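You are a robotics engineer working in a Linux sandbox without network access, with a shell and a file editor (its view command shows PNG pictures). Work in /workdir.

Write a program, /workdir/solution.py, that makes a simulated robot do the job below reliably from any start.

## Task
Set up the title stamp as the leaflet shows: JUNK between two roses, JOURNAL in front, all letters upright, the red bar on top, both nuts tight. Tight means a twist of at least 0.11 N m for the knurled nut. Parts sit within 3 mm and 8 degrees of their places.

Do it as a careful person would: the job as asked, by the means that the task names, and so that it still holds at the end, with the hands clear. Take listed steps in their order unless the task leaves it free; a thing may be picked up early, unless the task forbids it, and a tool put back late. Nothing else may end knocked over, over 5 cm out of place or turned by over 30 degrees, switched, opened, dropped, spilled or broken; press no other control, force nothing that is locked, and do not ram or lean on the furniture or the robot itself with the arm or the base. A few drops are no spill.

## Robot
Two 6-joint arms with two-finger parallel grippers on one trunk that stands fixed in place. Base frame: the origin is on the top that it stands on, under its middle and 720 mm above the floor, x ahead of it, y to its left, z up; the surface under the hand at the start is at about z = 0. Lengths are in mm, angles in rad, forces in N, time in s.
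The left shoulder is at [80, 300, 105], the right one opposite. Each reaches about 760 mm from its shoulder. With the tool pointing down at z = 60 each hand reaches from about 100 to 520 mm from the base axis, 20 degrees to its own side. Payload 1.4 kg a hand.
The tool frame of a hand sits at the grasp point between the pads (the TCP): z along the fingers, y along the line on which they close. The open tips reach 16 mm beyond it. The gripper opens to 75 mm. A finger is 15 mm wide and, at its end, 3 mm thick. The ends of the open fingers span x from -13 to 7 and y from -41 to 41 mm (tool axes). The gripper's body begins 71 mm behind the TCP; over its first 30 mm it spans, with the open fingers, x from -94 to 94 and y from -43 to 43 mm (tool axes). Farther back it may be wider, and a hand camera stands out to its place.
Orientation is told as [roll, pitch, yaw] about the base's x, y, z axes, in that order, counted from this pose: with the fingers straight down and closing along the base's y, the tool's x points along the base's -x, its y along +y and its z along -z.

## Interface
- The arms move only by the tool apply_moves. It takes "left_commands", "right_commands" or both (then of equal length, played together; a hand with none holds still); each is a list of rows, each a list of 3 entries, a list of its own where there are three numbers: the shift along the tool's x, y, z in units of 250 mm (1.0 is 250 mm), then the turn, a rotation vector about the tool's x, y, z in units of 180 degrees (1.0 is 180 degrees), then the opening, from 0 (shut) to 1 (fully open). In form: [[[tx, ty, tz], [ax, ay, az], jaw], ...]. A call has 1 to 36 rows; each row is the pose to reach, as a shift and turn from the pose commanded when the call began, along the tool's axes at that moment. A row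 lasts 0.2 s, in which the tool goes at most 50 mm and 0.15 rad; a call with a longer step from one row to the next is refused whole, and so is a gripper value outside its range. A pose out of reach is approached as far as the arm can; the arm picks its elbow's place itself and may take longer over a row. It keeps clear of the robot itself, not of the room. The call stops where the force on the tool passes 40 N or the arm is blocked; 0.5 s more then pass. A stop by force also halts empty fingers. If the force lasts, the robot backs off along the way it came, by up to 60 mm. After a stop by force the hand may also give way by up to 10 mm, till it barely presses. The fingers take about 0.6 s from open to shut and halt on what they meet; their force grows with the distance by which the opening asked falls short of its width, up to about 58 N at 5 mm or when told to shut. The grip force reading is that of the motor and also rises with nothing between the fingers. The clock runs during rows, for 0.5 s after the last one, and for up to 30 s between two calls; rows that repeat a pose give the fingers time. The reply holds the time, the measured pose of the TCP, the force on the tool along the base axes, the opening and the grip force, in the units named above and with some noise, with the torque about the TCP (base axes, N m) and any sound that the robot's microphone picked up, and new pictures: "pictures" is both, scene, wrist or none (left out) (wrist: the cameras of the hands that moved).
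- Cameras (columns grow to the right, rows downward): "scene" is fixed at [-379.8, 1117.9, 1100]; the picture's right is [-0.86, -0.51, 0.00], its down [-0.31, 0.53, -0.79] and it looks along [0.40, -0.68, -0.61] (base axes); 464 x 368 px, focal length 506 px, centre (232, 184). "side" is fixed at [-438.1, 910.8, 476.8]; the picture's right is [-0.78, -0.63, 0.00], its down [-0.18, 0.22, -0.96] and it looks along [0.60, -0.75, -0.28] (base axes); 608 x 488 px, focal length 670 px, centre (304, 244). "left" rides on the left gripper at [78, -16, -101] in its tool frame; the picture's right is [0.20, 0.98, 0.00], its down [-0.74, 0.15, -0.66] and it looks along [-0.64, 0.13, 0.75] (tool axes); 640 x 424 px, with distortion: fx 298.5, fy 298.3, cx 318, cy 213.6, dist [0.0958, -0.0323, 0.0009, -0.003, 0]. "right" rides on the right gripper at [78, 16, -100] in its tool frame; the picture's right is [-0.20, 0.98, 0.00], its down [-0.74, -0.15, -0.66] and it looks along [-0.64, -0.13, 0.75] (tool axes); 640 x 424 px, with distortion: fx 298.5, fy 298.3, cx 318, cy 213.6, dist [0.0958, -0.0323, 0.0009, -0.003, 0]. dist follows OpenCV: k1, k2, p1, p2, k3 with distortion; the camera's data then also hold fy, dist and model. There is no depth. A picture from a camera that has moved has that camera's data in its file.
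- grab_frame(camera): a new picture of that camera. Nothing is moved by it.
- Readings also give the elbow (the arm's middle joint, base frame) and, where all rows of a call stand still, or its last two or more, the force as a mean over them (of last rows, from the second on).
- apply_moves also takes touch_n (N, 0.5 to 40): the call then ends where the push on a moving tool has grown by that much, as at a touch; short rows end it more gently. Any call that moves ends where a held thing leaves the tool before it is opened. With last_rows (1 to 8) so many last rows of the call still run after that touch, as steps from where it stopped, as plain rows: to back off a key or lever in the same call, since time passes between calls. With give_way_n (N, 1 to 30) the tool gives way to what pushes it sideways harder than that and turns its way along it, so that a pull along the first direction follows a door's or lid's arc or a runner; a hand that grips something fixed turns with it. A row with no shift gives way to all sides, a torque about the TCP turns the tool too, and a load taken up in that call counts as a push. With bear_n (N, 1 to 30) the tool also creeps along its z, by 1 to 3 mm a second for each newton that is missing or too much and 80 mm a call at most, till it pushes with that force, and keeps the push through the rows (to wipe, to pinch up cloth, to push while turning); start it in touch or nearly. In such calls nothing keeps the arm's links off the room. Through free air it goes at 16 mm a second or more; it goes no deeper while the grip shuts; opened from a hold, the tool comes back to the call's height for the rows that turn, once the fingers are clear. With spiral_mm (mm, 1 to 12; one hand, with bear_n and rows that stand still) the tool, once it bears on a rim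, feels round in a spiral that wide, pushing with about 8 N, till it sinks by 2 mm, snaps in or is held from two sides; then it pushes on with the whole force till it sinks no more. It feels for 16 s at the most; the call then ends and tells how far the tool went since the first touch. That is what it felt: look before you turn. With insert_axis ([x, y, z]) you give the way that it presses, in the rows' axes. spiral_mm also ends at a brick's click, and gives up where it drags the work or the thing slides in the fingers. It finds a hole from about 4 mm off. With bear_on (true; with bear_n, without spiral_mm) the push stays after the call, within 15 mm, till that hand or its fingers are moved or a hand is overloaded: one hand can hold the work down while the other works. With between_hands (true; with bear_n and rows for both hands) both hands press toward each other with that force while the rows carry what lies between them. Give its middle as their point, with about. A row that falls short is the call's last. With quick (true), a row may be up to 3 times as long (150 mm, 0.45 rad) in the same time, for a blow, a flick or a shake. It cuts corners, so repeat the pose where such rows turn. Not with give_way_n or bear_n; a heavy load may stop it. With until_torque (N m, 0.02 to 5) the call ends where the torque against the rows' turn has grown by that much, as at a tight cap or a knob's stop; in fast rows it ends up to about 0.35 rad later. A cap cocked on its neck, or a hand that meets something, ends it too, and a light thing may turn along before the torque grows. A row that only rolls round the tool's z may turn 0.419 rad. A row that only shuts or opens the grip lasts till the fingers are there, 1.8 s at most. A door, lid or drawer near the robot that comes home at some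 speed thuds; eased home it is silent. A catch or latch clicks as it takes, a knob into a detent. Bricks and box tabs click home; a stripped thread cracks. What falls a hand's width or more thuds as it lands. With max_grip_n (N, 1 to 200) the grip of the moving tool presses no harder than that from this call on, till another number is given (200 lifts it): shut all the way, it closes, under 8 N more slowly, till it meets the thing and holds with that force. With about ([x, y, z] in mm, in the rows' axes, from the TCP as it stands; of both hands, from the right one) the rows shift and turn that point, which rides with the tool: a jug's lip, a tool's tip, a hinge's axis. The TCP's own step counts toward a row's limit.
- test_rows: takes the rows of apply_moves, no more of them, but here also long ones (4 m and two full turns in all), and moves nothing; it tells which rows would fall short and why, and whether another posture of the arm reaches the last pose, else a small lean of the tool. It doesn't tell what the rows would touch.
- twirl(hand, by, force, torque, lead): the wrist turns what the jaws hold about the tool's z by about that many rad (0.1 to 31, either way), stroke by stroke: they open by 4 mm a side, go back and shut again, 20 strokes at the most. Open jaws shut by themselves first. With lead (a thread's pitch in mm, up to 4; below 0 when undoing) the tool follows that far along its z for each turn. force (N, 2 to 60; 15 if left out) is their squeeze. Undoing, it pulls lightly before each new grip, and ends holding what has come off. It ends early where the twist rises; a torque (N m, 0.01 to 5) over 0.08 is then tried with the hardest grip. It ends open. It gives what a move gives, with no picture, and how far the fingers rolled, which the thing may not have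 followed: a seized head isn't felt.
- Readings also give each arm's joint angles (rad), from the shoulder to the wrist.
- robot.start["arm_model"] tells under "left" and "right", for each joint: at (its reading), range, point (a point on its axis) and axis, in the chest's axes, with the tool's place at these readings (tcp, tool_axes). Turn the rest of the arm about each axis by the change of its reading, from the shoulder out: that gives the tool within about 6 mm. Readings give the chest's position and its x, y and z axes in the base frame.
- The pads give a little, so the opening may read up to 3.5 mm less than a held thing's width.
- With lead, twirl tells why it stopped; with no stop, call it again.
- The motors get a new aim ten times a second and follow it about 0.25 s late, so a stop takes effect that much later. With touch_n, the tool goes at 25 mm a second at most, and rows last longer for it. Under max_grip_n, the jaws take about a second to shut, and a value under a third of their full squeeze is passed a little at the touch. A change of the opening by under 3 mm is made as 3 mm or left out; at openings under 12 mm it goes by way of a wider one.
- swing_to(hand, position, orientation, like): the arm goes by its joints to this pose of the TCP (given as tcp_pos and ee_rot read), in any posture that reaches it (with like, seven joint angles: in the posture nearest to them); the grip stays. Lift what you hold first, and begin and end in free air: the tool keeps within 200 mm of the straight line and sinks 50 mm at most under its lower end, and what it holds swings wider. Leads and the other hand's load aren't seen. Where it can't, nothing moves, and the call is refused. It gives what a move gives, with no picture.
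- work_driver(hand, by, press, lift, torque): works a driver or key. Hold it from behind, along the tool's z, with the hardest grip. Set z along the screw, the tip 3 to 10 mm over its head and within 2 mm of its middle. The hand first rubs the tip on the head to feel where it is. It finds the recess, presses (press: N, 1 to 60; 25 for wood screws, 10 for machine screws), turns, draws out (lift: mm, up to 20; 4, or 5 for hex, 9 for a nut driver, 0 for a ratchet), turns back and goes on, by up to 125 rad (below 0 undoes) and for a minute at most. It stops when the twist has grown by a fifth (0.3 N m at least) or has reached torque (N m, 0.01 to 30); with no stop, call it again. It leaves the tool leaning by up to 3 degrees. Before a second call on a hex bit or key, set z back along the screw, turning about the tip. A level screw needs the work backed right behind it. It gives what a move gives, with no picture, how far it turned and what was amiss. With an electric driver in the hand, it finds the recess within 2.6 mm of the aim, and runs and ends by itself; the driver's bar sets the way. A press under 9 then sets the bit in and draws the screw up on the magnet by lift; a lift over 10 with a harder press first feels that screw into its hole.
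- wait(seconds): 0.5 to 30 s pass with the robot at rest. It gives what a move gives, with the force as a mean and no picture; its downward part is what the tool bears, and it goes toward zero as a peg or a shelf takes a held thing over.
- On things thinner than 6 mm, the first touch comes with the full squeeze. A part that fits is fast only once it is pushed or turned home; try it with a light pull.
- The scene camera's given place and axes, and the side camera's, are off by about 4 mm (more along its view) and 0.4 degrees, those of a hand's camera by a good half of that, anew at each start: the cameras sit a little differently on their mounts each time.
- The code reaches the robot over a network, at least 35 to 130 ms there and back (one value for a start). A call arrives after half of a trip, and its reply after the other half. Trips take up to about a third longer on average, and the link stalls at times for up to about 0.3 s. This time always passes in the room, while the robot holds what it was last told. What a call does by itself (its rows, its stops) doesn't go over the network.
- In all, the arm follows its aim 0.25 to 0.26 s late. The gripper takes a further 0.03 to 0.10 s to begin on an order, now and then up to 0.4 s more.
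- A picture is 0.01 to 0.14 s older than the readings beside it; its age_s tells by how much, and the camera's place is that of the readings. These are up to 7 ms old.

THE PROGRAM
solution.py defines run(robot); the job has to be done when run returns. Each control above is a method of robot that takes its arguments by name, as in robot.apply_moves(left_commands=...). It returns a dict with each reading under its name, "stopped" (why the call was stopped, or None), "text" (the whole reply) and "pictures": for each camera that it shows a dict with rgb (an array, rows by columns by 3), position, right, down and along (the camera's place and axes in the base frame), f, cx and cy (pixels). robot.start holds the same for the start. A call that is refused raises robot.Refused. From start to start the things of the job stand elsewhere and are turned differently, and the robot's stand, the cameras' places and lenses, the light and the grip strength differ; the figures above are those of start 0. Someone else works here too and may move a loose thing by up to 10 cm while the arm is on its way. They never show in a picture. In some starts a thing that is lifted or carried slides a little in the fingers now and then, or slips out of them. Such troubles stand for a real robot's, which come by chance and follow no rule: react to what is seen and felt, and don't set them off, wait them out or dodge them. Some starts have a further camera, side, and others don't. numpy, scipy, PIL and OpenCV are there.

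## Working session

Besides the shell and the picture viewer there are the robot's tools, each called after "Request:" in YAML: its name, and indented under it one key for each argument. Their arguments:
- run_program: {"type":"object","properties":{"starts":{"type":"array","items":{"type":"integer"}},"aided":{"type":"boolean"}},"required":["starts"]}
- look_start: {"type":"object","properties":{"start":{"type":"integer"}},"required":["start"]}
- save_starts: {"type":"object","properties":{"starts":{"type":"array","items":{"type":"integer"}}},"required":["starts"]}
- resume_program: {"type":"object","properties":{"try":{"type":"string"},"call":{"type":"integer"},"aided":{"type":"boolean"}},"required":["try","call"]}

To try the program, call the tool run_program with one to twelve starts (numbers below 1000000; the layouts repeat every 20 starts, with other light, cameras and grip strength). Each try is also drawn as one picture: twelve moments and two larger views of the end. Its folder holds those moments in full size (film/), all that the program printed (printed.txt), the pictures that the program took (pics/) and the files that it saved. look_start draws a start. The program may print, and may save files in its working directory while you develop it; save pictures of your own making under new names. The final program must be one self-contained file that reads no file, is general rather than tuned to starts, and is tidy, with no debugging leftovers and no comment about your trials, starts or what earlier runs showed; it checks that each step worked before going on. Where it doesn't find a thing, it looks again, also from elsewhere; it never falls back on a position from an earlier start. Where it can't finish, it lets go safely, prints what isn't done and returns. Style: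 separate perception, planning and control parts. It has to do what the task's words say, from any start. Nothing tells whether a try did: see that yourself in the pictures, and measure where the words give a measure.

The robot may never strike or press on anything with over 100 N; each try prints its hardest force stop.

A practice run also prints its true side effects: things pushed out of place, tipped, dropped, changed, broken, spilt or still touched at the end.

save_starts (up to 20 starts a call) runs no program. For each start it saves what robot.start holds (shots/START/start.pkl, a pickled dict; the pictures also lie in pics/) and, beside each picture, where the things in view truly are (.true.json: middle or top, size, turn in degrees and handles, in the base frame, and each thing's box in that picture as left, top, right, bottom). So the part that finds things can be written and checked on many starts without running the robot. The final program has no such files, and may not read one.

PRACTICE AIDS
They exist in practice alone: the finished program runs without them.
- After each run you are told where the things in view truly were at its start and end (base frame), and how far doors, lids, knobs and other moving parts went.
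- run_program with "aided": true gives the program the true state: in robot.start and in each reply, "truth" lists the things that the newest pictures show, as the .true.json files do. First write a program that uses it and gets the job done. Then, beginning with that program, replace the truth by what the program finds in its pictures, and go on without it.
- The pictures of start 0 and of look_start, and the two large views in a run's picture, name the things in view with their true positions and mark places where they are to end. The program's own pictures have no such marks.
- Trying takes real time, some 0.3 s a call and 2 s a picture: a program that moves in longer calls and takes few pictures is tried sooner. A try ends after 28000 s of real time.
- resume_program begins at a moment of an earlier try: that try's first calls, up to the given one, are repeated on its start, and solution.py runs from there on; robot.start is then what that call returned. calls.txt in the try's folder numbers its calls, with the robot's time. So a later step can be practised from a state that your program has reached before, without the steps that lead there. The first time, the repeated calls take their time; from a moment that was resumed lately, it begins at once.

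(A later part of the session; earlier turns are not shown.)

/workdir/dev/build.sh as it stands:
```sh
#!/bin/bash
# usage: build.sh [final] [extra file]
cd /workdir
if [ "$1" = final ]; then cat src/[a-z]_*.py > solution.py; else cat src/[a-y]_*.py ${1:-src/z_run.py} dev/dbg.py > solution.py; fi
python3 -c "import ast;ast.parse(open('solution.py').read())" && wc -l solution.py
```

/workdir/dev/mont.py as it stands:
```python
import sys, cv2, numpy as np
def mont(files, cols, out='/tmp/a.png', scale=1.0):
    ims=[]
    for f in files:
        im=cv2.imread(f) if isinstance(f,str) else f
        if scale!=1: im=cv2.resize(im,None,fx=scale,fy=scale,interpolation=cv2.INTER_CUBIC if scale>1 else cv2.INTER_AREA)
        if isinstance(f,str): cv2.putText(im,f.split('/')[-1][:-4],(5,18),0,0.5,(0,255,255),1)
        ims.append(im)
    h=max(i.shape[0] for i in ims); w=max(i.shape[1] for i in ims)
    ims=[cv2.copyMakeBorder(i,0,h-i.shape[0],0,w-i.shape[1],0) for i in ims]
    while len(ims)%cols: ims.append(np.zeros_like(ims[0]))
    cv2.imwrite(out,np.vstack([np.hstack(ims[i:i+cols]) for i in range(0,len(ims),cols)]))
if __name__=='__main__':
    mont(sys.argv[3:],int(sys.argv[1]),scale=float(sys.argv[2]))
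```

```bash
cd /workdir; cat src/z_run.py
```

```text
# ======================================================================================
# The job
# ======================================================================================

class Job:
    """The steps of the leaflet, each checked and tried anew after a setback."""
    SURVEY = [(5, -170), (5, -270), (105, -130), (105, 0), (105, 130), (5, 170), (5, 270)]
    SEARCH = list(itertools.product((-100, -25, 50, 125), range(-315, 316, 90)))
    ALL_ROUND = (-1.1, 0.0, 1.1)
    TRIES = 7

    def __init__(self, robot):
        self.scene = Scene()
        self.hands = Hands(robot, self.scene)
        self.pockets = [Pocket(*pocket, self.scene.holder) for pocket in POCKETS]
        self.sweeps, self.tight = [(0, 0), (30, 45), (-15, -45)], set()

    # ---- Finding things and standing them up ----

    def survey(self):
        """Looks the kit over, and again from other sides while a part hasn't been seen."""
        self.hands.find_bearings()
        for roll, point in itertools.product((None, *self.ALL_ROUND[::2]), self.SURVEY):
            if roll is None or not self.scene.is_complete():
                for view in self.hands.look_at(point, [roll]):
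                    self.scene.take_in(view)

    def search(self, kind, start, is_found):
        """Looks all round one point after another, from `start` outward, till is_found() says so.

        After each sweep of the whole mat that was in vain, the next takes other points; after the last, none.
        """
        grid = [np.add(point, shift) for shift in self.sweeps[:1] for point in self.SEARCH]
        points = [start] + sorted(grid, key=lambda point: plan_distance(point, start))
        for _ in range(2 * len(points)):
            if not points or is_found():
                break
            point = points.pop(0)
            views = self.hands.look_at(point, self.ALL_ROUND)
            if len(views) < 2:
                continue
            if kind is Stamp:
                self.scene.check_stamps(views, point)
            for thing in FINDERS[kind](views, self.scene.boxes()):
                if thing.is_upright() or plan_distance(thing.middle(), point) < 35:
                    self.scene.add(thing)
                else:
                    points.insert(0, thing.middle())
        if not is_found():
            del self.sweeps[:1]

    def find(self, thing):
        """Searches for a missing thing till it, or something else that has fallen, turns up."""
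        fallen = self.scene.fallen()

        def is_found():
            return thing not in self.scene.missing or self.scene.fallen() != fallen

        self.search(type(thing), thing.middle(), is_found)
        if not is_found():
            self.scene.missing.remove(thing)

    def free(self, things):
        """Takes one of the things out into the open, upright if that can be done at once; False if none can be got."""
        for thing in things:
            plan = plan_righting(self.hands.arms, thing, SURROUNDS + self.scene.obstacles(but=thing))
            if plan:
                self.hands.transfer(plan)
                self.scene.forget(thing)
                self.find(thing)
                return True
        return False

    def restore(self):
        """Finds what has gone missing, and stands up what has fallen as far as it can be got at."""
        for _ in range(10):
            if not self.free(self.scene.fallen()):
                if not self.scene.missing:
                    return
                self.find(self.scene.missing[0])

    def bring(self, kind, suits, seats):
        """Takes a thing that suits to the first of the seats; returns the last transfer."""
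        def candidates():
            return [thing for thing in self.scene.all_of(kind) if thing.is_upright() and suits(thing)]

        self.search(kind, seats[0].goal()[:3, 3], lambda: candidates() or self.scene.fallen(kind))
        things = candidates()
        if not things:
            raise Setback("it lies where the hand can't get at it" if self.scene.fallen(kind) else "it wasn't found")
        for _ in range(3):
            plan = plan_next(self.hands.arms, self.scene, things, seats)
            if plan is None:
                self.free(things)
                break
            self.hands.transfer(plan)
            if plan.seat is seats[0]:
                return plan
            things = [plan.thing]
        raise Setback("no grasp was found for it")

    # ---- The steps ----

    def is_filled(self, pocket):
        return any(map(pocket.is_filled_by, self.scene.all_of(Stamp)))

    def set_stamp(self, pocket):
        def is_free(stamp):
            return stamp.glyph == pocket.glyph and not any(other.is_filled_by(stamp) for other in self.pockets)

        if self.is_filled(pocket):
            return
        squatter = self.scene.near(Stamp, pocket.goal()[:3, 3], 16)
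        if squatter and squatter.is_upright() and not is_free(squatter):
            plan = plan_relay(self.hands.arms, squatter, None, SURROUNDS + self.scene.obstacles(but=squatter))
            if plan is None:
                raise Setback(f"the {squatter} is in the way")
            self.hands.transfer(plan)
        later = [other for other in self.pockets if other.glyph == pocket.glyph and not self.is_filled(other)]
        plan = self.bring(Stamp, is_free, [pocket] + [other for other in later if other is not pocket])
        if not self.scene.locate(plan.thing, plan.arm.view):
            self.scene.forget(plan.thing)
        if not self.is_filled(pocket):
            raise Setback(f"the {plan.thing} doesn't sit right")

    def check_rows(self):
        """Looks at the stamps in the holder once more."""
        for y in (35, -35):
            for view in self.hands.look_at((0, y)):
                self.scene.holder.locate(view, self.scene.boxes())
                self.scene.check_stamps([view], (0, y))

    def set_bar(self):
        seat = bar_seat(self.scene.holder)

        def is_seated():
            bar = self.scene.near(Bar, (0, 0), 10)
            if bar and not any([self.scene.locate(bar, view) for view in self.hands.look_at((-10, 0))]):
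                self.scene.forget(bar)
                raise Setback("the bar isn't seen on the studs")
            return bar and seat.holds(bar, 2.2, np.radians(2.5))

        if not is_seated():
            self.bring(Bar, lambda bar: True, [seat])
            if not is_seated():
                raise Setback("the bar doesn't sit on both studs")

    def set_nut(self, y):
        def is_loose(nut):
            return all(plan_distance(nut.middle(), (0, stud_y)) > 5 for stud_y in (STUD_Y, -STUD_Y))

        nut = self.scene.near(Nut, (0, y), 5)
        if nut is None:
            others = [nut_seat(self.scene.holder, -y)] * (-y not in self.tight)
            plan = self.bring(Nut, is_loose, [nut_seat(self.scene.holder, y)] + others)
            nut = plan.thing
            if not nut.locate_on_stud(plan.arm.view, 3.5):
                self.scene.forget(nut)
                raise Setback("the nut isn't seen on its stud")
            if nut.pose[2, 3] < (NUT_STARTED_Z + NUT_DOWN_Z) / 2:
                nut.pose = level_pose(*nut.pose[:2, 3], NUT_DOWN_Z)
                nut.pose = nut.turned_over()
        if not nut.is_upright():
            raise Setback("the nut is upside down and slides over the thread")
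        self.hands.tighten(nut, y)
        self.tight.add(y)

    def persist(self, step, *arguments):
        """Does a step; returns None, or what kept it from working."""
        reason = None
        for _ in range(self.TRIES):
            try:
                self.restore()
                return step(*arguments)
            except Setback as setback:
                self.hands.stand_by()
                if str(setback) == reason:
                    self.hands.use(None)
                reason = str(setback)
        return reason

    def set_stamps(self):
        """Fills the back row, then the front row; returns what is still amiss."""
        reasons = {}
        for _ in range(3):
            for pocket in self.pockets:
                reasons[pocket] = self.persist(self.set_stamp, pocket)
            self.persist(self.check_rows)
            if all(map(self.is_filled, self.pockets)):
                break
        return [f"{Stamp(None, pocket.glyph)} ({reasons[pocket] or 'it does not sit right'})"
                for pocket in self.pockets if not self.is_filled(pocket)]

    def do(self):
        """Does the job; returns what isn't done."""
        self.survey()
        amiss = self.set_stamps()
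        if amiss:
            return amiss + ["the bar", "the nuts"]
        reason = self.persist(self.set_bar)
        if reason:
            return [f"the bar ({reason})", "the nuts"]
        reasons = {side: self.persist(self.set_nut, sign * STUD_Y) for side, sign in SIDES.items()}
        return [f"the {side} nut ({reason})" for side, reason in reasons.items() if reason]


def run(robot):
    job = Job(robot)
    try:
        undone = job.do()
    except (Setback, robot.Refused) as trouble:
        undone = [f"the rest of the job ({trouble})"]
        with contextlib.suppress(robot.Refused):
            job.hands.stand_by()
    with contextlib.suppress(robot.Refused):
        job.hands.use(None)
    print("Not done: " + "; ".join(undone) if undone else "The title stamp is set up.")
```

```bash
cd /workdir; python3 dev/mont.py 2 1.0 runs/028_start1104/pics/26[57]_*.png runs/028_start1107/pics/2{58,60}_*.png runs/028_start1109/pics/29[24]_*.png; cp /tmp/a.png /tmp/chk1.png
```

```text
(no output)
```

View /tmp/chk1.png

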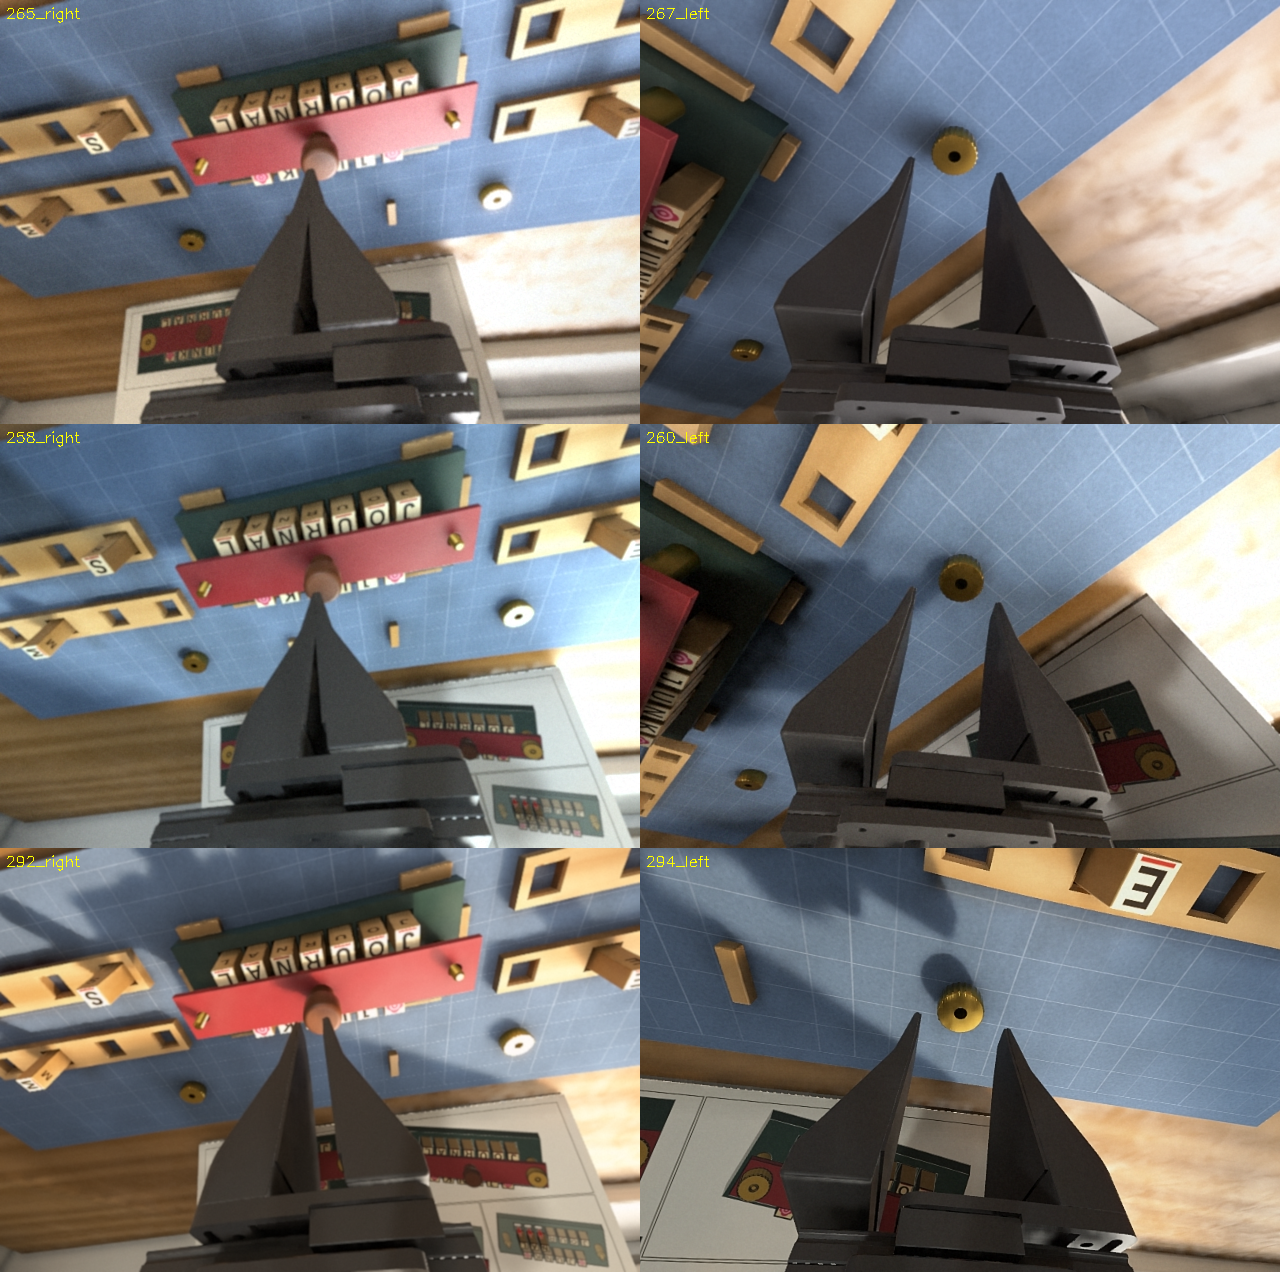

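```bash
cd /workdir; cp solution.py /tmp/sol_final.py; dev/build.sh final; cmp solution.py /tmp/sol_final.py && echo same; cmp solution.py runs/028_start1100/solution.py && echo same_as_run; wc -l solution.py
```

```text
2438 solution.py
same
same_as_run
2438 solution.py
```

Request:
run_program:
  starts: [1110,1111,1112,1113,1114,1115,1116,1117,1118,1119]

```text
start 1110: the program ran to its end; ended at 741 s after 458 calls; force stops 0; side effects: none; picture: runs/029_start1110/film.png
truly, at the start (base frame, mm): rose stamp middle [310.0, 275.0, 27.0], turned -90.0 degrees; letter j stamp middle [250.0, 275.0, 27.0], turned -90.0 degrees; letter u stamp middle [250.0, -315.0, 27.0], turned 0.0 degrees; letter n stamp middle [250.0, 175.0, 27.0], turned 0.0 degrees; letter k stamp middle [310.0, -315.0, 27.0], turned -90.0 degrees; rose stamp middle [250.0, -215.0, 27.0], turned -180.0 degrees; letter j stamp middle [250.0, -265.0, 27.0], turned -90.0 degrees; letter o stamp middle [250.0, 225.0, 27.0], turned -90.0 degrees; letter u stamp middle [310.0, 125.0, 27.0], turned -180.0 degrees; letter r stamp middle [310.0, -165.0, 27.0], turned -90.0 degrees; letter n stamp middle [310.0, 225.0, 27.0], turned 0.0 degrees; letter a stamp middle [250.0, 125.0, 27.0], turned -90.0 degrees; letter l stamp middle [310.0, -215.0, 27.0], turned -90.0 degrees; pressure bar middle [385.0, -20.0, 31.0], turned -90.0 degrees; knurled nut middle [380.0, 136.0, 12.0], turned -90.0 degrees; knurled nut middle [380.0, -176.0, 12.0], turned -90.0 degrees
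truly, at the end (base frame, mm): rose stamp middle [296.0, 27.0, 27.0], turned 180.0 degrees; letter j stamp middle [254.0, 37.0, 27.0], turned -90.0 degrees; letter u stamp middle [296.0, -11.0, 27.0], turned -90.0 degrees; letter n stamp middle [254.0, -40.0, 27.0], turned -90.0 degrees; letter k stamp middle [296.0, -49.0, 27.0], turned -90.0 degrees; rose stamp middle [296.0, -68.0, 27.0], turned -90.0 degrees; letter j stamp middle [296.0, 8.0, 27.0], turned -90.0 degrees; letter o stamp middle [254.0, 18.0, 27.0], turned -91.0 degrees; letter u stamp middle [254.0, -1.0, 27.0], turned -90.0 degrees; letter r stamp middle [254.0, -20.0, 27.0], turned -90.0 degrees; letter n stamp middle [296.0, -30.0, 27.0], turned -89.0 degrees; letter a stamp middle [254.0, -59.0, 27.0], turned -90.0 degrees; letter l stamp middle [254.0, -77.0, 27.0], turned -90.0 degrees; pressure bar middle [274.0, -20.0, 65.0], turned -91.0 degrees; knurled nut middle [276.0, 62.0, 59.0], turned -159.0 degrees; knurled nut middle [274.0, -102.0, 59.0], turned -58.0 degrees
The title stamp is set up.

start 1111: the program ran to its end; ended at 715 s after 445 calls; force stops 0; side effects: none; picture: runs/029_start1111/film.png
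truly, at the start (base frame, mm): rose stamp middle [310.0, 275.0, 27.0], turned -90.0 degrees; letter j stamp middle [250.0, 275.0, 27.0], turned -90.0 degrees; letter u stamp middle [250.0, -315.0, 27.0], turned 0.0 degrees; letter n stamp middle [250.0, 175.0, 27.0], turned 0.0 degrees; letter k stamp middle [310.0, -315.0, 27.0], turned -90.0 degrees; rose stamp middle [250.0, -215.0, 27.0], turned -180.0 degrees; letter j stamp middle [250.0, -265.0, 27.0], turned -90.0 degrees; letter o stamp middle [250.0, 225.0, 27.0], turned -90.0 degrees; letter u stamp middle [310.0, 125.0, 27.0], turned -180.0 degrees; letter r stamp middle [310.0, -165.0, 27.0], turned -90.0 degrees; letter n stamp middle [310.0, 225.0, 27.0], turned 0.0 degrees; letter a stamp middle [250.0, 125.0, 27.0], turned -90.0 degrees; letter l stamp middle [310.0, -215.0, 27.0], turned -90.0 degrees; pressure bar middle [385.0, -20.0, 31.0], turned -90.0 degrees; knurled nut middle [390.0, 125.0, 12.0], turned -1.0 degrees; knurled nut middle [380.0, -176.0, 12.0], turned -90.0 degrees
truly, at the end (base frame, mm): rose stamp middle [296.0, 28.0, 27.0], turned 180.0 degrees; letter j stamp middle [296.0, 9.0, 27.0], turned -89.0 degrees; letter u stamp middle [254.0, -1.0, 27.0], turned -90.0 degrees; letter n stamp middle [296.0, -30.0, 27.0], turned -90.0 degrees; letter k stamp middle [296.0, -49.0, 27.0], turned -90.0 degrees; rose stamp middle [296.0, -68.0, 27.0], turned -89.0 degrees; letter j stamp middle [254.0, 37.0, 27.0], turned -90.0 degrees; letter o stamp middle [254.0, 19.0, 27.0], turned -90.0 degrees; letter u stamp middle [296.0, -10.0, 27.0], turned -90.0 degrees; letter r stamp middle [254.0, -20.0, 27.0], turned -90.0 degrees; letter n stamp middle [255.0, -39.0, 27.0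], turned -90.0 degrees; letter a stamp middle [254.0, -58.0, 27.0], turned -90.0 degrees; letter l stamp middle [254.0, -77.0, 27.0], turned -90.0 degrees; pressure bar middle [275.0, -20.0, 65.0], turned -91.0 degrees; knurled nut middle [276.0, 62.0, 59.0], turned 22.0 degrees; knurled nut middle [275.0, -102.0, 59.0], turned -68.0 degrees
The title stamp is set up.

start 1112: the program ran to its end; ended at 796 s after 718 calls; force stops 0; side effects: none; picture: runs/029_start1112/film.png
truly, at the start (base frame, mm): rose stamp middle [260.0, 325.0, 27.0], turned -90.0 degrees; letter j stamp middle [200.0, 325.0, 27.0], turned -90.0 degrees; letter u stamp middle [180.0, -285.0, 27.0], turned -53.0 degrees; letter n stamp middle [200.0, 225.0, 27.0], turned 0.0 degrees; letter k stamp middle [260.0, -265.0, 27.0], turned -90.0 degrees; rose stamp middle [200.0, -165.0, 27.0], turned -180.0 degrees; letter j stamp middle [200.0, -215.0, 27.0], turned -90.0 degrees; letter o stamp middle [200.0, 275.0, 27.0], turned -90.0 degrees; letter u stamp middle [260.0, 175.0, 27.0], turned -180.0 degrees; letter r stamp middle [260.0, -115.0, 27.0], turned -90.0 degrees; letter n stamp middle [260.0, 275.0, 27.0], turned 0.0 degrees; letter a stamp middle [200.0, 175.0, 27.0], turned -90.0 degrees; letter l stamp middle [260.0, -165.0, 27.0], turned -90.0 degrees; pressure bar middle [335.0, 30.0, 31.0], turned -90.0 degrees; knurled nut middle [330.0, 186.0, 12.0], turned -90.0 degrees; knurled nut middle [330.0, -126.0, 12.0], turned -90.0 degrees
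truly, at the end (base frame, mm): rose stamp middle [246.0, 77.0, 27.0], turned 180.0 degrees; letter j stamp middle [204.0, 87.0, 27.0], turned -90.0 degrees; letter u stamp middle [204.0, 49.0, 27.0], turned -90.0 degrees; letter n stamp middle [204.0, 11.0, 27.0], turned -90.0 degrees; letter k stamp middle [246.0, 1.0, 27.0], turned -90.0 degrees; rose stamp middle [246.0, -18.0, 27.0], turned -90.0 degrees; letter j stamp middle [246.0, 58.0, 27.0], turned -90.0 degrees; letter o stamp middle [204.0, 68.0, 27.0], turned -90.0 degrees; letter u stamp middle [246.0, 39.0, 27.0], turned -90.0 degrees; letter r stamp middle [204.0, 30.0, 27.0], turned -90.0 degrees; letter n stamp middle [246.0, 20.0, 27.0], turned -90.0 degrees; letter a stamp middle [205.0, -8.0, 27.0], turned -90.0 degrees; letter l stamp middle [204.0, -27.0, 27.0], turned -90.0 degrees; pressure bar middle [225.0, 30.0, 65.0], turned -90.0 degrees; knurled nut middle [226.0, 111.0, 59.0], turned -157.0 degrees; knurled nut middle [226.0, -53.0, 59.0], turned -102.0 degrees
The title stamp is set up.

start 1113: the program ran to its end; ended at 813 s after 473 calls; force stops 0; side effects: none; picture: runs/029_start1113/film.png
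truly, at the start (base frame, mm): rose stamp middle [310.0, 225.0, 27.0], turned -90.0 degrees; letter j stamp middle [250.0, 225.0, 27.0], turned -90.0 degrees; letter u stamp middle [250.0, -365.0, 27.0], turned 0.0 degrees; letter n stamp middle [250.0, 125.0, 27.0], turned 0.0 degrees; letter k stamp middle [310.0, -365.0, 27.0], turned -90.0 degrees; rose stamp middle [250.0, -265.0, 27.0], turned -180.0 degrees; letter j stamp middle [250.0, -315.0, 27.0], turned -90.0 degrees; letter o stamp middle [250.0, 175.0, 27.0], turned -90.0 degrees; letter u stamp middle [310.0, 75.0, 27.0], turned -180.0 degrees; letter r stamp middle [310.0, -215.0, 27.0], turned -90.0 degrees; letter n stamp middle [310.0, 175.0, 27.0], turned 0.0 degrees; letter a stamp middle [250.0, 75.0, 27.0], turned -90.0 degrees; letter l stamp middle [310.0, -265.0, 27.0], turned -90.0 degrees; pressure bar middle [362.0, -116.0, 29.0], turned 90.0 degrees; knurled nut middle [380.0, 86.0, 12.0], turned -90.0 degrees; knurled nut middle [380.0, -226.0, 12.0], turned -90.0 degrees
truly, at the end (base frame, mm): rose stamp middle [297.0, -23.0, 27.0], turned 180.0 degrees; letter j stamp middle [254.0, -14.0, 27.0], turned -90.0 degrees; letter u stamp middle [254.0, -52.0, 27.0], turned -90.0 degrees; letter n stamp middle [296.0, -80.0, 27.0], turned -90.0 degrees; letter k stamp middle [296.0, -99.0, 27.0], turned -90.0 degrees; rose stamp middle [296.0, -118.0, 27.0], turned -180.0 degrees; letter j stamp middle [296.0, -42.0, 27.0], turned -90.0 degrees; letter o stamp middle [255.0, -33.0, 27.0], turned -90.0 degrees; letter u stamp middle [296.0, -61.0, 27.0], turned -90.0 degrees; letter r stamp middle [254.0, -71.0, 27.0], turned -90.0 degrees; letter n stamp middle [254.0, -90.0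, 27.0], turned -90.0 degrees; letter a stamp middle [254.0, -109.0, 27.0], turned -90.0 degrees; letter l stamp middle [254.0, -128.0, 27.0], turned -90.0 degrees; pressure bar middle [277.0, -71.0, 65.0], turned 90.0 degrees; knurled nut middle [276.0, 11.0, 59.0], turned -88.0 degrees; knurled nut middle [276.0, -153.0, 59.0], turned -67.0 degrees
The title stamp is set up.

start 1114: the program ran to its end; ended at 1405 s after 926 calls; force stops 0; side effects: none; picture: runs/029_start1114/film.png
truly, at the start (base frame, mm): rose stamp middle [260.0, 325.0, 27.0], turned -90.0 degrees; letter j stamp middle [200.0, 325.0, 27.0], turned -90.0 degrees; letter u stamp middle [200.0, -265.0, 27.0], turned 0.0 degrees; letter n stamp middle [200.0, 225.0, 27.0], turned 0.0 degrees; letter k stamp middle [260.0, -265.0, 27.0], turned -90.0 degrees; rose stamp middle [200.0, -165.0, 27.0], turned -180.0 degrees; letter j stamp middle [200.0, -215.0, 27.0], turned -90.0 degrees; letter o stamp middle [200.0, 275.0, 27.0], turned -90.0 degrees; letter u stamp middle [260.0, 175.0, 27.0], turned -180.0 degrees; letter r stamp middle [260.0, -115.0, 27.0], turned -90.0 degrees; letter n stamp middle [260.0, 275.0, 27.0], turned 0.0 degrees; letter a stamp middle [200.0, 175.0, 27.0], turned -90.0 degrees; letter l stamp middle [260.0, -165.0, 27.0], turned -90.0 degrees; pressure bar middle [359.0, 33.0, 29.0], turned -98.0 degrees; knurled nut middle [330.0, 186.0, 12.0], turned -90.0 degrees; knurled nut middle [331.0, -107.0, 12.0], turned -19.0 degrees
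truly, at the end (base frame, mm): rose stamp middle [246.0, 78.0, 27.0], turned 180.0 degrees; letter j stamp middle [204.0, 87.0, 27.0], turned -90.0 degrees; letter u stamp middle [204.0, 49.0, 27.0], turned -90.0 degrees; letter n stamp middle [204.0, 11.0, 27.0], turned -90.0 degrees; letter k stamp middle [246.0, 2.0, 27.0], turned -90.0 degrees; rose stamp middle [246.0, -17.0, 27.0], turned -90.0 degrees; letter j stamp middle [246.0, 59.0, 27.0], turned -90.0 degrees; letter o stamp middle [204.0, 68.0, 27.0], turned -90.0 degrees; letter r stamp middle [204.0, 30.0, 27.0], turned -90.0 degrees; letter n stamp middle [246.0, 21.0, 27.0], turned -90.0 degrees; letter a stamp middle [204.0, -8.0, 27.0], turned -90.0 degrees; letter l stamp middle [204.0, -27.0, 27.0], turned -90.0 degrees; pressure bar middle [224.0, 29.0, 65.0], turned -90.0 degrees; knurled nut middle [225.0, 112.0, 59.0], turned 117.0 degrees; knurled nut middle [224.0, -52.0, 59.0], turned 150.0 degrees; letter m stamp middle [260.0, -215.0, 27.0], turned 180.0 degrees
The title stamp is set up.

start 1115: the program ran to its end; ended at 715 s after 440 calls; force stops 0; side effects: none; picture: runs/029_start1115/film.png
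truly, at the start (base frame, mm): rose stamp middle [310.0, 275.0, 27.0], turned -90.0 degrees; letter j stamp middle [250.0, 275.0, 27.0], turned -90.0 degrees; letter u stamp middle [250.0, -315.0, 27.0], turned 0.0 degrees; letter n stamp middle [250.0, 175.0, 27.0], turned 0.0 degrees; letter k stamp middle [310.0, -315.0, 27.0], turned -90.0 degrees; rose stamp middle [250.0, -215.0, 27.0], turned -180.0 degrees; letter j stamp middle [250.0, -265.0, 27.0], turned -90.0 degrees; letter o stamp middle [250.0, 225.0, 27.0], turned -90.0 degrees; letter u stamp middle [310.0, 125.0, 27.0], turned -180.0 degrees; letter r stamp middle [310.0, -165.0, 27.0], turned -90.0 degrees; letter n stamp middle [310.0, 225.0, 27.0], turned 0.0 degrees; letter a stamp middle [250.0, 125.0, 27.0], turned -90.0 degrees; letter l stamp middle [310.0, -215.0, 27.0], turned -90.0 degrees; pressure bar middle [385.0, -20.0, 31.0], turned -90.0 degrees; knurled nut middle [399.0, 156.0, 12.0], turned 3.0 degrees; knurled nut middle [380.0, -176.0, 12.0], turned -90.0 degrees
truly, at the end (base frame, mm): rose stamp middle [296.0, 28.0, 27.0], turned 180.0 degrees; letter j stamp middle [254.0, 37.0, 27.0], turned -90.0 degrees; letter u stamp middle [296.0, -11.0, 27.0], turned -90.0 degrees; letter k stamp middle [296.0, -48.0, 27.0], turned -90.0 degrees; rose stamp middle [296.0, -68.0, 27.0], turned 180.0 degrees; letter j stamp middle [296.0, 8.0, 27.0], turned -90.0 degrees; letter o stamp middle [254.0, 18.0, 27.0], turned -90.0 degrees; letter u stamp middle [254.0, -1.0, 27.0], turned -90.0 degrees; letter r stamp middle [254.0, -20.0, 27.0], turned -90.0 degrees; letter n stamp middle [296.0, -30.0, 27.0], turned -90.0 degrees; letter l stamp middle [254.0, -77.0, 27.0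], turned -90.0 degrees; pressure bar middle [274.0, -21.0, 65.0], turned -90.0 degrees; knurled nut middle [276.0, 62.0, 59.0], turned 27.0 degrees; knurled nut middle [275.0, -102.0, 59.0], turned -123.0 degrees; letter m stamp middle [310.0, -265.0, 27.0], turned 180.0 degrees; letter s stamp middle [250.0, -165.0, 27.0], turned -90.0 degrees
The title stamp is set up.

start 1116: the program ran to its end; ended at 747 s after 439 calls; force stops 0; side effects: none; picture: runs/029_start1116/film.png
truly, at the start (base frame, mm): rose stamp middle [310.0, 275.0, 27.0], turned -90.0 degrees; letter j stamp middle [250.0, 275.0, 27.0], turned -90.0 degrees; letter u stamp middle [250.0, -315.0, 27.0], turned 0.0 degrees; letter n stamp middle [250.0, 175.0, 27.0], turned 0.0 degrees; letter k stamp middle [310.0, -315.0, 27.0], turned -90.0 degrees; rose stamp middle [250.0, -215.0, 27.0], turned -180.0 degrees; letter j stamp middle [250.0, -265.0, 27.0], turned -90.0 degrees; letter o stamp middle [250.0, 225.0, 27.0], turned -90.0 degrees; letter u stamp middle [310.0, 125.0, 27.0], turned -180.0 degrees; letter r stamp middle [310.0, -165.0, 27.0], turned -90.0 degrees; letter n stamp middle [310.0, 225.0, 27.0], turned 0.0 degrees; letter a stamp middle [250.0, 125.0, 27.0], turned -90.0 degrees; letter l stamp middle [310.0, -215.0, 27.0], turned -90.0 degrees; pressure bar middle [363.0, -6.0, 29.0], turned -83.0 degrees; knurled nut middle [380.0, 136.0, 12.0], turned -90.0 degrees; knurled nut middle [362.0, -156.0, 12.0], turned -104.0 degrees
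truly, at the end (base frame, mm): rose stamp middle [296.0, 27.0, 27.0], turned 180.0 degrees; letter j stamp middle [254.0, 37.0, 27.0], turned -90.0 degrees; letter u stamp middle [296.0, -11.0, 27.0], turned -90.0 degrees; letter n stamp middle [254.0, -39.0, 27.0], turned -90.0 degrees; letter k stamp middle [296.0, -49.0, 27.0], turned -90.0 degrees; rose stamp middle [296.0, -68.0, 27.0], turned -90.0 degrees; letter j stamp middle [296.0, 8.0, 27.0], turned -90.0 degrees; letter o stamp middle [254.0, 18.0, 27.0], turned -90.0 degrees; letter u stamp middle [254.0, -1.0, 27.0], turned -90.0 degrees; letter r stamp middle [254.0, -20.0, 27.0], turned -90.0 degrees; letter n stamp middle [296.0, -30.0, 27.0], turned -90.0 degrees; letter a stamp middle [254.0, -58.0, 27.0], turned -90.0 degrees; letter l stamp middle [254.0, -77.0, 27.0], turned -90.0 degrees; pressure bar middle [274.0, -21.0, 65.0], turned -90.0 degrees; knurled nut middle [276.0, 62.0, 59.0], turned -157.0 degrees; knurled nut middle [274.0, -102.0, 59.0], turned -79.0 degrees
The title stamp is set up.

start 1117: the program ran to its end; ended at 680 s after 391 calls; force stops 0; side effects: none; picture: runs/029_start1117/film.png
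truly, at the start (base frame, mm): rose stamp middle [310.0, 325.0, 27.0], turned -90.0 degrees; letter j stamp middle [250.0, 325.0, 27.0], turned -90.0 degrees; letter u stamp middle [250.0, -265.0, 27.0], turned 0.0 degrees; letter n stamp middle [250.0, 225.0, 27.0], turned 0.0 degrees; letter k stamp middle [310.0, -265.0, 27.0], turned -90.0 degrees; rose stamp middle [250.0, -165.0, 27.0], turned -180.0 degrees; letter j stamp middle [250.0, -215.0, 27.0], turned -90.0 degrees; letter o stamp middle [250.0, 275.0, 27.0], turned -90.0 degrees; letter u stamp middle [310.0, 175.0, 27.0], turned -180.0 degrees; letter r stamp middle [310.0, -115.0, 27.0], turned -90.0 degrees; letter n stamp middle [310.0, 275.0, 27.0], turned 0.0 degrees; letter a stamp middle [250.0, 175.0, 27.0], turned -90.0 degrees; letter l stamp middle [310.0, -165.0, 27.0], turned -90.0 degrees; pressure bar middle [385.0, 30.0, 31.0], turned -90.0 degrees; knurled nut middle [362.0, 201.0, 12.0], turned -138.0 degrees; knurled nut middle [380.0, -126.0, 12.0], turned -90.0 degrees
truly, at the end (base frame, mm): rose stamp middle [296.0, 77.0, 27.0], turned -90.0 degrees; letter j stamp middle [254.0, 87.0, 27.0], turned -90.0 degrees; letter u stamp middle [296.0, 39.0, 27.0], turned -89.0 degrees; letter n stamp middle [296.0, 20.0, 27.0], turned -90.0 degrees; letter k stamp middle [296.0, 1.0, 27.0], turned -90.0 degrees; rose stamp middle [296.0, -18.0, 27.0], turned -89.0 degrees; letter j stamp middle [296.0, 58.0, 27.0], turned -90.0 degrees; letter o stamp middle [254.0, 68.0, 27.0], turned -90.0 degrees; letter u stamp middle [254.0, 49.0, 27.0], turned -90.0 degrees; letter r stamp middle [254.0, 30.0, 27.0], turned -90.0 degrees; letter n stamp middle [254.0, 11.0, 27.0],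 turned -90.0 degrees; letter a stamp middle [254.0, -8.0, 27.0], turned -90.0 degrees; letter l stamp middle [254.0, -27.0, 27.0], turned -90.0 degrees; pressure bar middle [275.0, 29.0, 65.0], turned -90.0 degrees; knurled nut middle [275.0, 111.0, 59.0], turned -173.0 degrees; knurled nut middle [275.0, -53.0, 59.0], turned -127.0 degrees
The title stamp is set up.

start 1118: the program ran to its end; ended at 752 s after 435 calls; force stops 0; side effects: none; picture: runs/029_start1118/film.png
truly, at the start (base frame, mm): rose stamp middle [310.0, 275.0, 27.0], turned -90.0 degrees; letter j stamp middle [250.0, 275.0, 27.0], turned -90.0 degrees; letter u stamp middle [250.0, -315.0, 27.0], turned 0.0 degrees; letter n stamp middle [250.0, 175.0, 27.0], turned 0.0 degrees; letter k stamp middle [310.0, -315.0, 27.0], turned -90.0 degrees; rose stamp middle [250.0, -215.0, 27.0], turned -180.0 degrees; letter j stamp middle [250.0, -265.0, 27.0], turned -90.0 degrees; letter o stamp middle [250.0, 225.0, 27.0], turned -90.0 degrees; letter r stamp middle [310.0, -165.0, 27.0], turned -90.0 degrees; letter n stamp middle [310.0, 225.0, 27.0], turned 0.0 degrees; letter a stamp middle [250.0, 125.0, 27.0], turned -90.0 degrees; letter l stamp middle [310.0, -215.0, 27.0], turned -90.0 degrees; pressure bar middle [403.0, -37.0, 29.0], turned 62.0 degrees; knurled nut middle [390.0, 146.0, 12.0], turned -28.0 degrees; knurled nut middle [380.0, -176.0, 12.0], turned -90.0 degrees; letter m stamp middle [310.0, -265.0, 27.0], turned -180.0 degrees
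truly, at the end (base frame, mm): rose stamp middle [296.0, 28.0, 27.0], turned 180.0 degrees; letter j stamp middle [253.0, 37.0, 27.0], turned -90.0 degrees; letter u stamp middle [295.0, -10.0, 27.0], turned -90.0 degrees; letter k stamp middle [295.0, -49.0, 27.0], turned -90.0 degrees; rose stamp middle [295.0, -68.0, 27.0], turned -180.0 degrees; letter j stamp middle [296.0, 8.0, 27.0], turned -90.0 degrees; letter o stamp middle [254.0, 18.0, 27.0], turned -90.0 degrees; letter u stamp middle [254.0, -1.0, 27.0], turned -90.0 degrees; letter r stamp middle [253.0, -20.0, 27.0], turned -90.0 degrees; letter n stamp middle [296.0, -29.0, 27.0], turned -90.0 degrees; letter l stamp middle [254.0, -77.0, 27.0], turned -90.0 degrees; pressure bar middle [274.0, -21.0, 65.0], turned 90.0 degrees; knurled nut middle [275.0, 62.0, 59.0], turned -71.0 degrees; knurled nut middle [274.0, -102.0, 59.0], turned -68.0 degrees; letter m stamp middle [310.0, -265.0, 27.0], turned 180.0 degrees; letter s stamp middle [250.0, -165.0, 27.0], turned -90.0 degrees
The title stamp is set up.

start 1119: the program ran to its end; ended at 866 s after 505 calls; force stops 0; side effects: none; picture: runs/029_start1119/film.png
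truly, at the start (base frame, mm): rose stamp middle [310.0, 275.0, 27.0], turned -90.0 degrees; letter j stamp middle [250.0, 275.0, 27.0], turned -90.0 degrees; letter u stamp middle [250.0, -315.0, 27.0], turned 0.0 degrees; letter n stamp middle [250.0, 175.0, 27.0], turned 0.0 degrees; letter k stamp middle [310.0, -315.0, 27.0], turned -90.0 degrees; rose stamp middle [250.0, -215.0, 27.0], turned -180.0 degrees; letter j stamp middle [250.0, -265.0, 27.0], turned -90.0 degrees; letter o stamp middle [250.0, 225.0, 27.0], turned -90.0 degrees; letter u stamp middle [310.0, 125.0, 27.0], turned -180.0 degrees; letter r stamp middle [310.0, -165.0, 27.0], turned -90.0 degrees; letter n stamp middle [310.0, 225.0, 27.0], turned 0.0 degrees; letter a stamp middle [250.0, 125.0, 27.0], turned -90.0 degrees; letter l stamp middle [310.0, -215.0, 27.0], turned -90.0 degrees; pressure bar middle [385.0, -20.0, 31.0], turned -90.0 degrees; knurled nut middle [370.0, 148.0, 12.0], turned -104.0 degrees; knurled nut middle [361.0, -158.0, 12.0], turned -2.0 degrees
truly, at the end (base frame, mm): rose stamp middle [296.0, 27.0, 27.0], turned 180.0 degrees; letter j stamp middle [254.0, 37.0, 27.0], turned -90.0 degrees; letter u stamp middle [254.0, -1.0, 27.0], turned -90.0 degrees; letter n stamp middle [296.0, -30.0, 27.0], turned -90.0 degrees; letter k stamp middle [296.0, -49.0, 27.0], turned -90.0 degrees; rose stamp middle [296.0, -68.0, 27.0], turned 180.0 degrees; letter j stamp middle [297.0, 8.0, 27.0], turned -90.0 degrees; letter o stamp middle [254.0, 18.0, 27.0], turned -90.0 degrees; letter u stamp middle [296.0, -11.0, 27.0], turned -90.0 degrees; letter r stamp middle [254.0, -20.0, 27.0], turned -90.0 degrees; letter n stamp middle [254.0, -39.0, 27.0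], turned -90.0 degrees; letter a stamp middle [254.0, -58.0, 27.0], turned -90.0 degrees; letter l stamp middle [254.0, -77.0, 27.0], turned -90.0 degrees; pressure bar middle [275.0, -20.0, 65.0], turned -91.0 degrees; knurled nut middle [276.0, 61.0, 59.0], turned 170.0 degrees; knurled nut middle [275.0, -102.0, 59.0], turned 32.0 degrees
The title stamp is set up.
```

```bash
cd /workdir; ls runs | grep ^029; cat runs/029_start1114/pics/001_left.json | head -c 1500; echo; ls runs/029_start1114/pics | grep -c png; sed -n 1,140p src/p_arm.py
```

```text
029_start1110
029_start1111
029_start1112
029_start1113
029_start1114
029_start1115
029_start1116
029_start1117
029_start1118
029_start1119
{"position": [192.9, 118.2, 252.1], "right": [0.1064, 0.9943, 0.0001], "down": [0.7511, -0.0804, 0.6553], "along": [0.6516, -0.0696, -0.7554], "f": 298.5, "cx": 318.0, "cy": 213.6, "fy": 298.3, "dist": [0.0958, -0.0323, 0.0009, -0.003, 0], "model": "radial", "age_s": 0.03}
569
# ======================================================================================
# Control: one arm
# ======================================================================================

class Arm:
    """Moves one hand to true poses in the kit frame, and keeps track of it by its camera."""
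    ROW_SHIFT, ROW_TURN, ROW_ROLL, ROWS = 42.0, 0.13, 0.41, 22
    MOST_LAG = np.array([5, 5, 5, 0.025, 0.025, 0.025])

    def __init__(self, robot, side, scene):
        self.robot, self.side, self.scene = robot, side, scene
        self.kinematics = Kinematics(robot.start, side)
        self.tracker, self.locked = Tracker(self.kinematics, np.eye(4)), False
        self.reply, self.opening = robot.start, FULL_OPENING
        self.command = self.reading()
        self.view = View(robot.start["pictures"][side], side, robot.start)
        self.nominal = self.mount = inverse(self.command) @ self.view.read
        self.tool, self.tested = self.command, {}
        self.load, self.grip, self.span = None, None, 0.0       # what it holds, that pose in the tool frame, its width

    def reading(self):
        axes = Rotation.from_euler("xyz", self.reply[self.side + "_ee_rot"]).as_matrix() @ TOOL_DOWN
        return pose(self.reply[self.side + "_tcp_pos"], axes)

    def width(self):
        return self.reply[self.side + "_width"]

    def base(self):
        """Where the arm stands, in the kit frame."""
        return carry(inverse(self.tracker.kit), self.kinematics.points[0])

    def bearing(self, point):
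        return np.arctan2(*(np.asarray(point)[:2] - self.base()[:2])[::-1])

    def roll_of(self, tool):
        """How far the wrist is turned from its middle."""
        return wrapped(yaw_of(tool[:3, :3] @ TOOL_DOWN) - self.bearing(tool[:3, 3]))

    def reaches(self, tool):
        return self.tracker.readings_for(tool @ self.mount, self.nominal)[1] > 0.04

    def clears_body(self, tool):
        """Whether the hand keeps clear of the robot's own body there, with some room to spare."""
        points = carry(tool, hand_points(FULL_OPENING))[:, :2]
        posts = self.base()[:2], inverse(self.tracker.kit)[:2, 3]
        gap, post = min(((np.linalg.norm(points - post, axis=1).min(), post) for post in posts), key=lambda p: p[0])
        key = tuple(np.round(tool[:3] * (10, 10, 10, 0.25)).flat)
        if gap < 110 and key not in self.tested:
            inward = np.r_[post - tool[:2, 3], 0] / plan_distance(post, tool[:3, 3])
            clear = tool_pose(*(self.base()[:2] + (280, 0)), 130)
            way = self.between(self.tool, clear, np.inf) + self.between(clear, pose(10 * inward) @ tool, np.inf)
            rows = [self._row(self.command, self._command_for(stage)) for stage in way[::-6][::-1]]
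            verdict = self.robot.test_rows(**{self.side + "_commands": rows})["text"]
            self.tested[key] = f"{len(rows)} (row" not in verdict
        return self.tested.get(key, True)

    def holds(self, width):
        return -4 < self.width() - width < 3

    def _command_for(self, tool):
        angles, _ = self.tracker.readings_for(tool @ self.mount, self.nominal)
        if angles is None:
            return self.command @ inverse(self.tool) @ tool
        return self.kinematics.forward(angles)

    def between(self, start, goal, step):
        """Poses along the straight way; the hand turns the way round that its wrist allows."""
        def split(tool):
            upright = tool[:3, :3] @ TOOL_DOWN
            return np.r_[tool[:3, 3], self.roll_of(tool), turn_of(upright @ rotation((0, 0, -yaw_of(upright))))]

        def joined(stage):
            return nudged(tool_pose(*stage[:3], self.bearing(stage) + stage[3]), np.r_[0, 0, 0, stage[4:]])

        first, change = split(start), split(goal) - split(start)
        turn = max(np.linalg.norm(change[3:]), np.linalg.norm(twist_to(start, goal)[3:]))
        count = int(max(np.linalg.norm(change[:3]) / step, turn / self.ROW_TURN)) + 1
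        return [joined(first + change * i / count) for i in range(1, count + 1)]

    def move(self, *waypoints, opening=None, look=False, fine=False, step=ROW_SHIFT, hold=1, **options):
        """Goes through the waypoints; returns why it was stopped, or None.

        A fine move counts from where the hand was last seen, which cancels the joints' lag. Any other
        ends in free air, where the reading shows how far the reckoning of the command has strayed.
        """
        if opening is not None:
            self.opening = opening
        lag = np.clip(twist_to(self._command_for(self.tool), self.command), -self.MOST_LAG, self.MOST_LAG) * fine
        commands, start = [], self.tool
        for goal in waypoints:
            *way, last = self.between(start, goal, step)
            way = way if fine else [eased(self, tool) for tool in way]
            commands += [nudged(self._command_for(tool), lag) for tool in way + [last] * (1 + hold)]
            start = goal
        commands = commands or [self.command] * hold
        while commands:
            rows = self._rows(commands)
            stopped = self._play(rows, look and not commands, options)
            if stopped:
                if look and commands:
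                    self.look()
                return stopped
        if waypoints and not fine:
            self.command = nudged(self.command, 0.4 * twist_to(self.command, self.reading()))
        return None

    def roll(self, angle, step=ROW_ROLL, look=False, **options):
        """Turns the hand about its true grasp point, clockwise from above; returns why it was stopped, or None."""
        angles = np.linspace(0, angle, int(abs(angle) / step) + 2)[1:]
        rows = [[[0, 0, 0], [0, 0, float(part / np.pi)], float(self.opening / FULL_OPENING)] for part in angles]
        pivot = (self.nominal @ nudged(np.eye(4), self.tracker.state[Tracker.MOUNT]) @ inverse(self.mount))[:3, 3]
        self.command = self.command @ pose(pivot) @ turned((0, 0, angle)) @ pose(-pivot)
        return self._play(rows, look, dict(options, about=pivot.tolist()))

    def _row(self, origin, command):
        relative = inverse(origin) @ command
        return [(relative[:3, 3] / 250).tolist(), (turn_of(relative) / np.pi).tolist(),
                float(self.opening / FULL_OPENING)]

    def _rows(self, commands):
        """Takes the first commands off the list, as the rows of one call."""
        origin, rows = self.command, []
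        while commands and len(rows) < self.ROWS:
            twist = twist_to(self.command, commands[0])
            excess = max(np.linalg.norm(twist[:3]) / 48, np.linalg.norm(twist[3:]) / 0.145)
            self.command = commands.pop(0) if excess <= 1 else nudged(self.command, twist / excess)
            rows.append(self._row(origin, self.command))
            if np.linalg.norm(rows[-1][1]) > 0.9:
                break
        return rows

    def _play(self, rows, look, options):
        """Has the robot play the rows and takes in its reply; returns why it stopped short, or None."""
        self.reply = self.robot.apply_moves(**{self.side + "_commands": rows}, pictures="wrist" if look else "none",
                                            **options)
        stopped = "the place is out of reach" if "out of reach" in self.reply["text"] else self.reply["stopped"]
        if stopped:
            self.command = self.reading()
        elif "bear_n" in options:       # the command has crept along the tool's z
            self.command = self.command @ pose((0, 0, (inverse(self.command) @ self.reading())[2, 3]))
```

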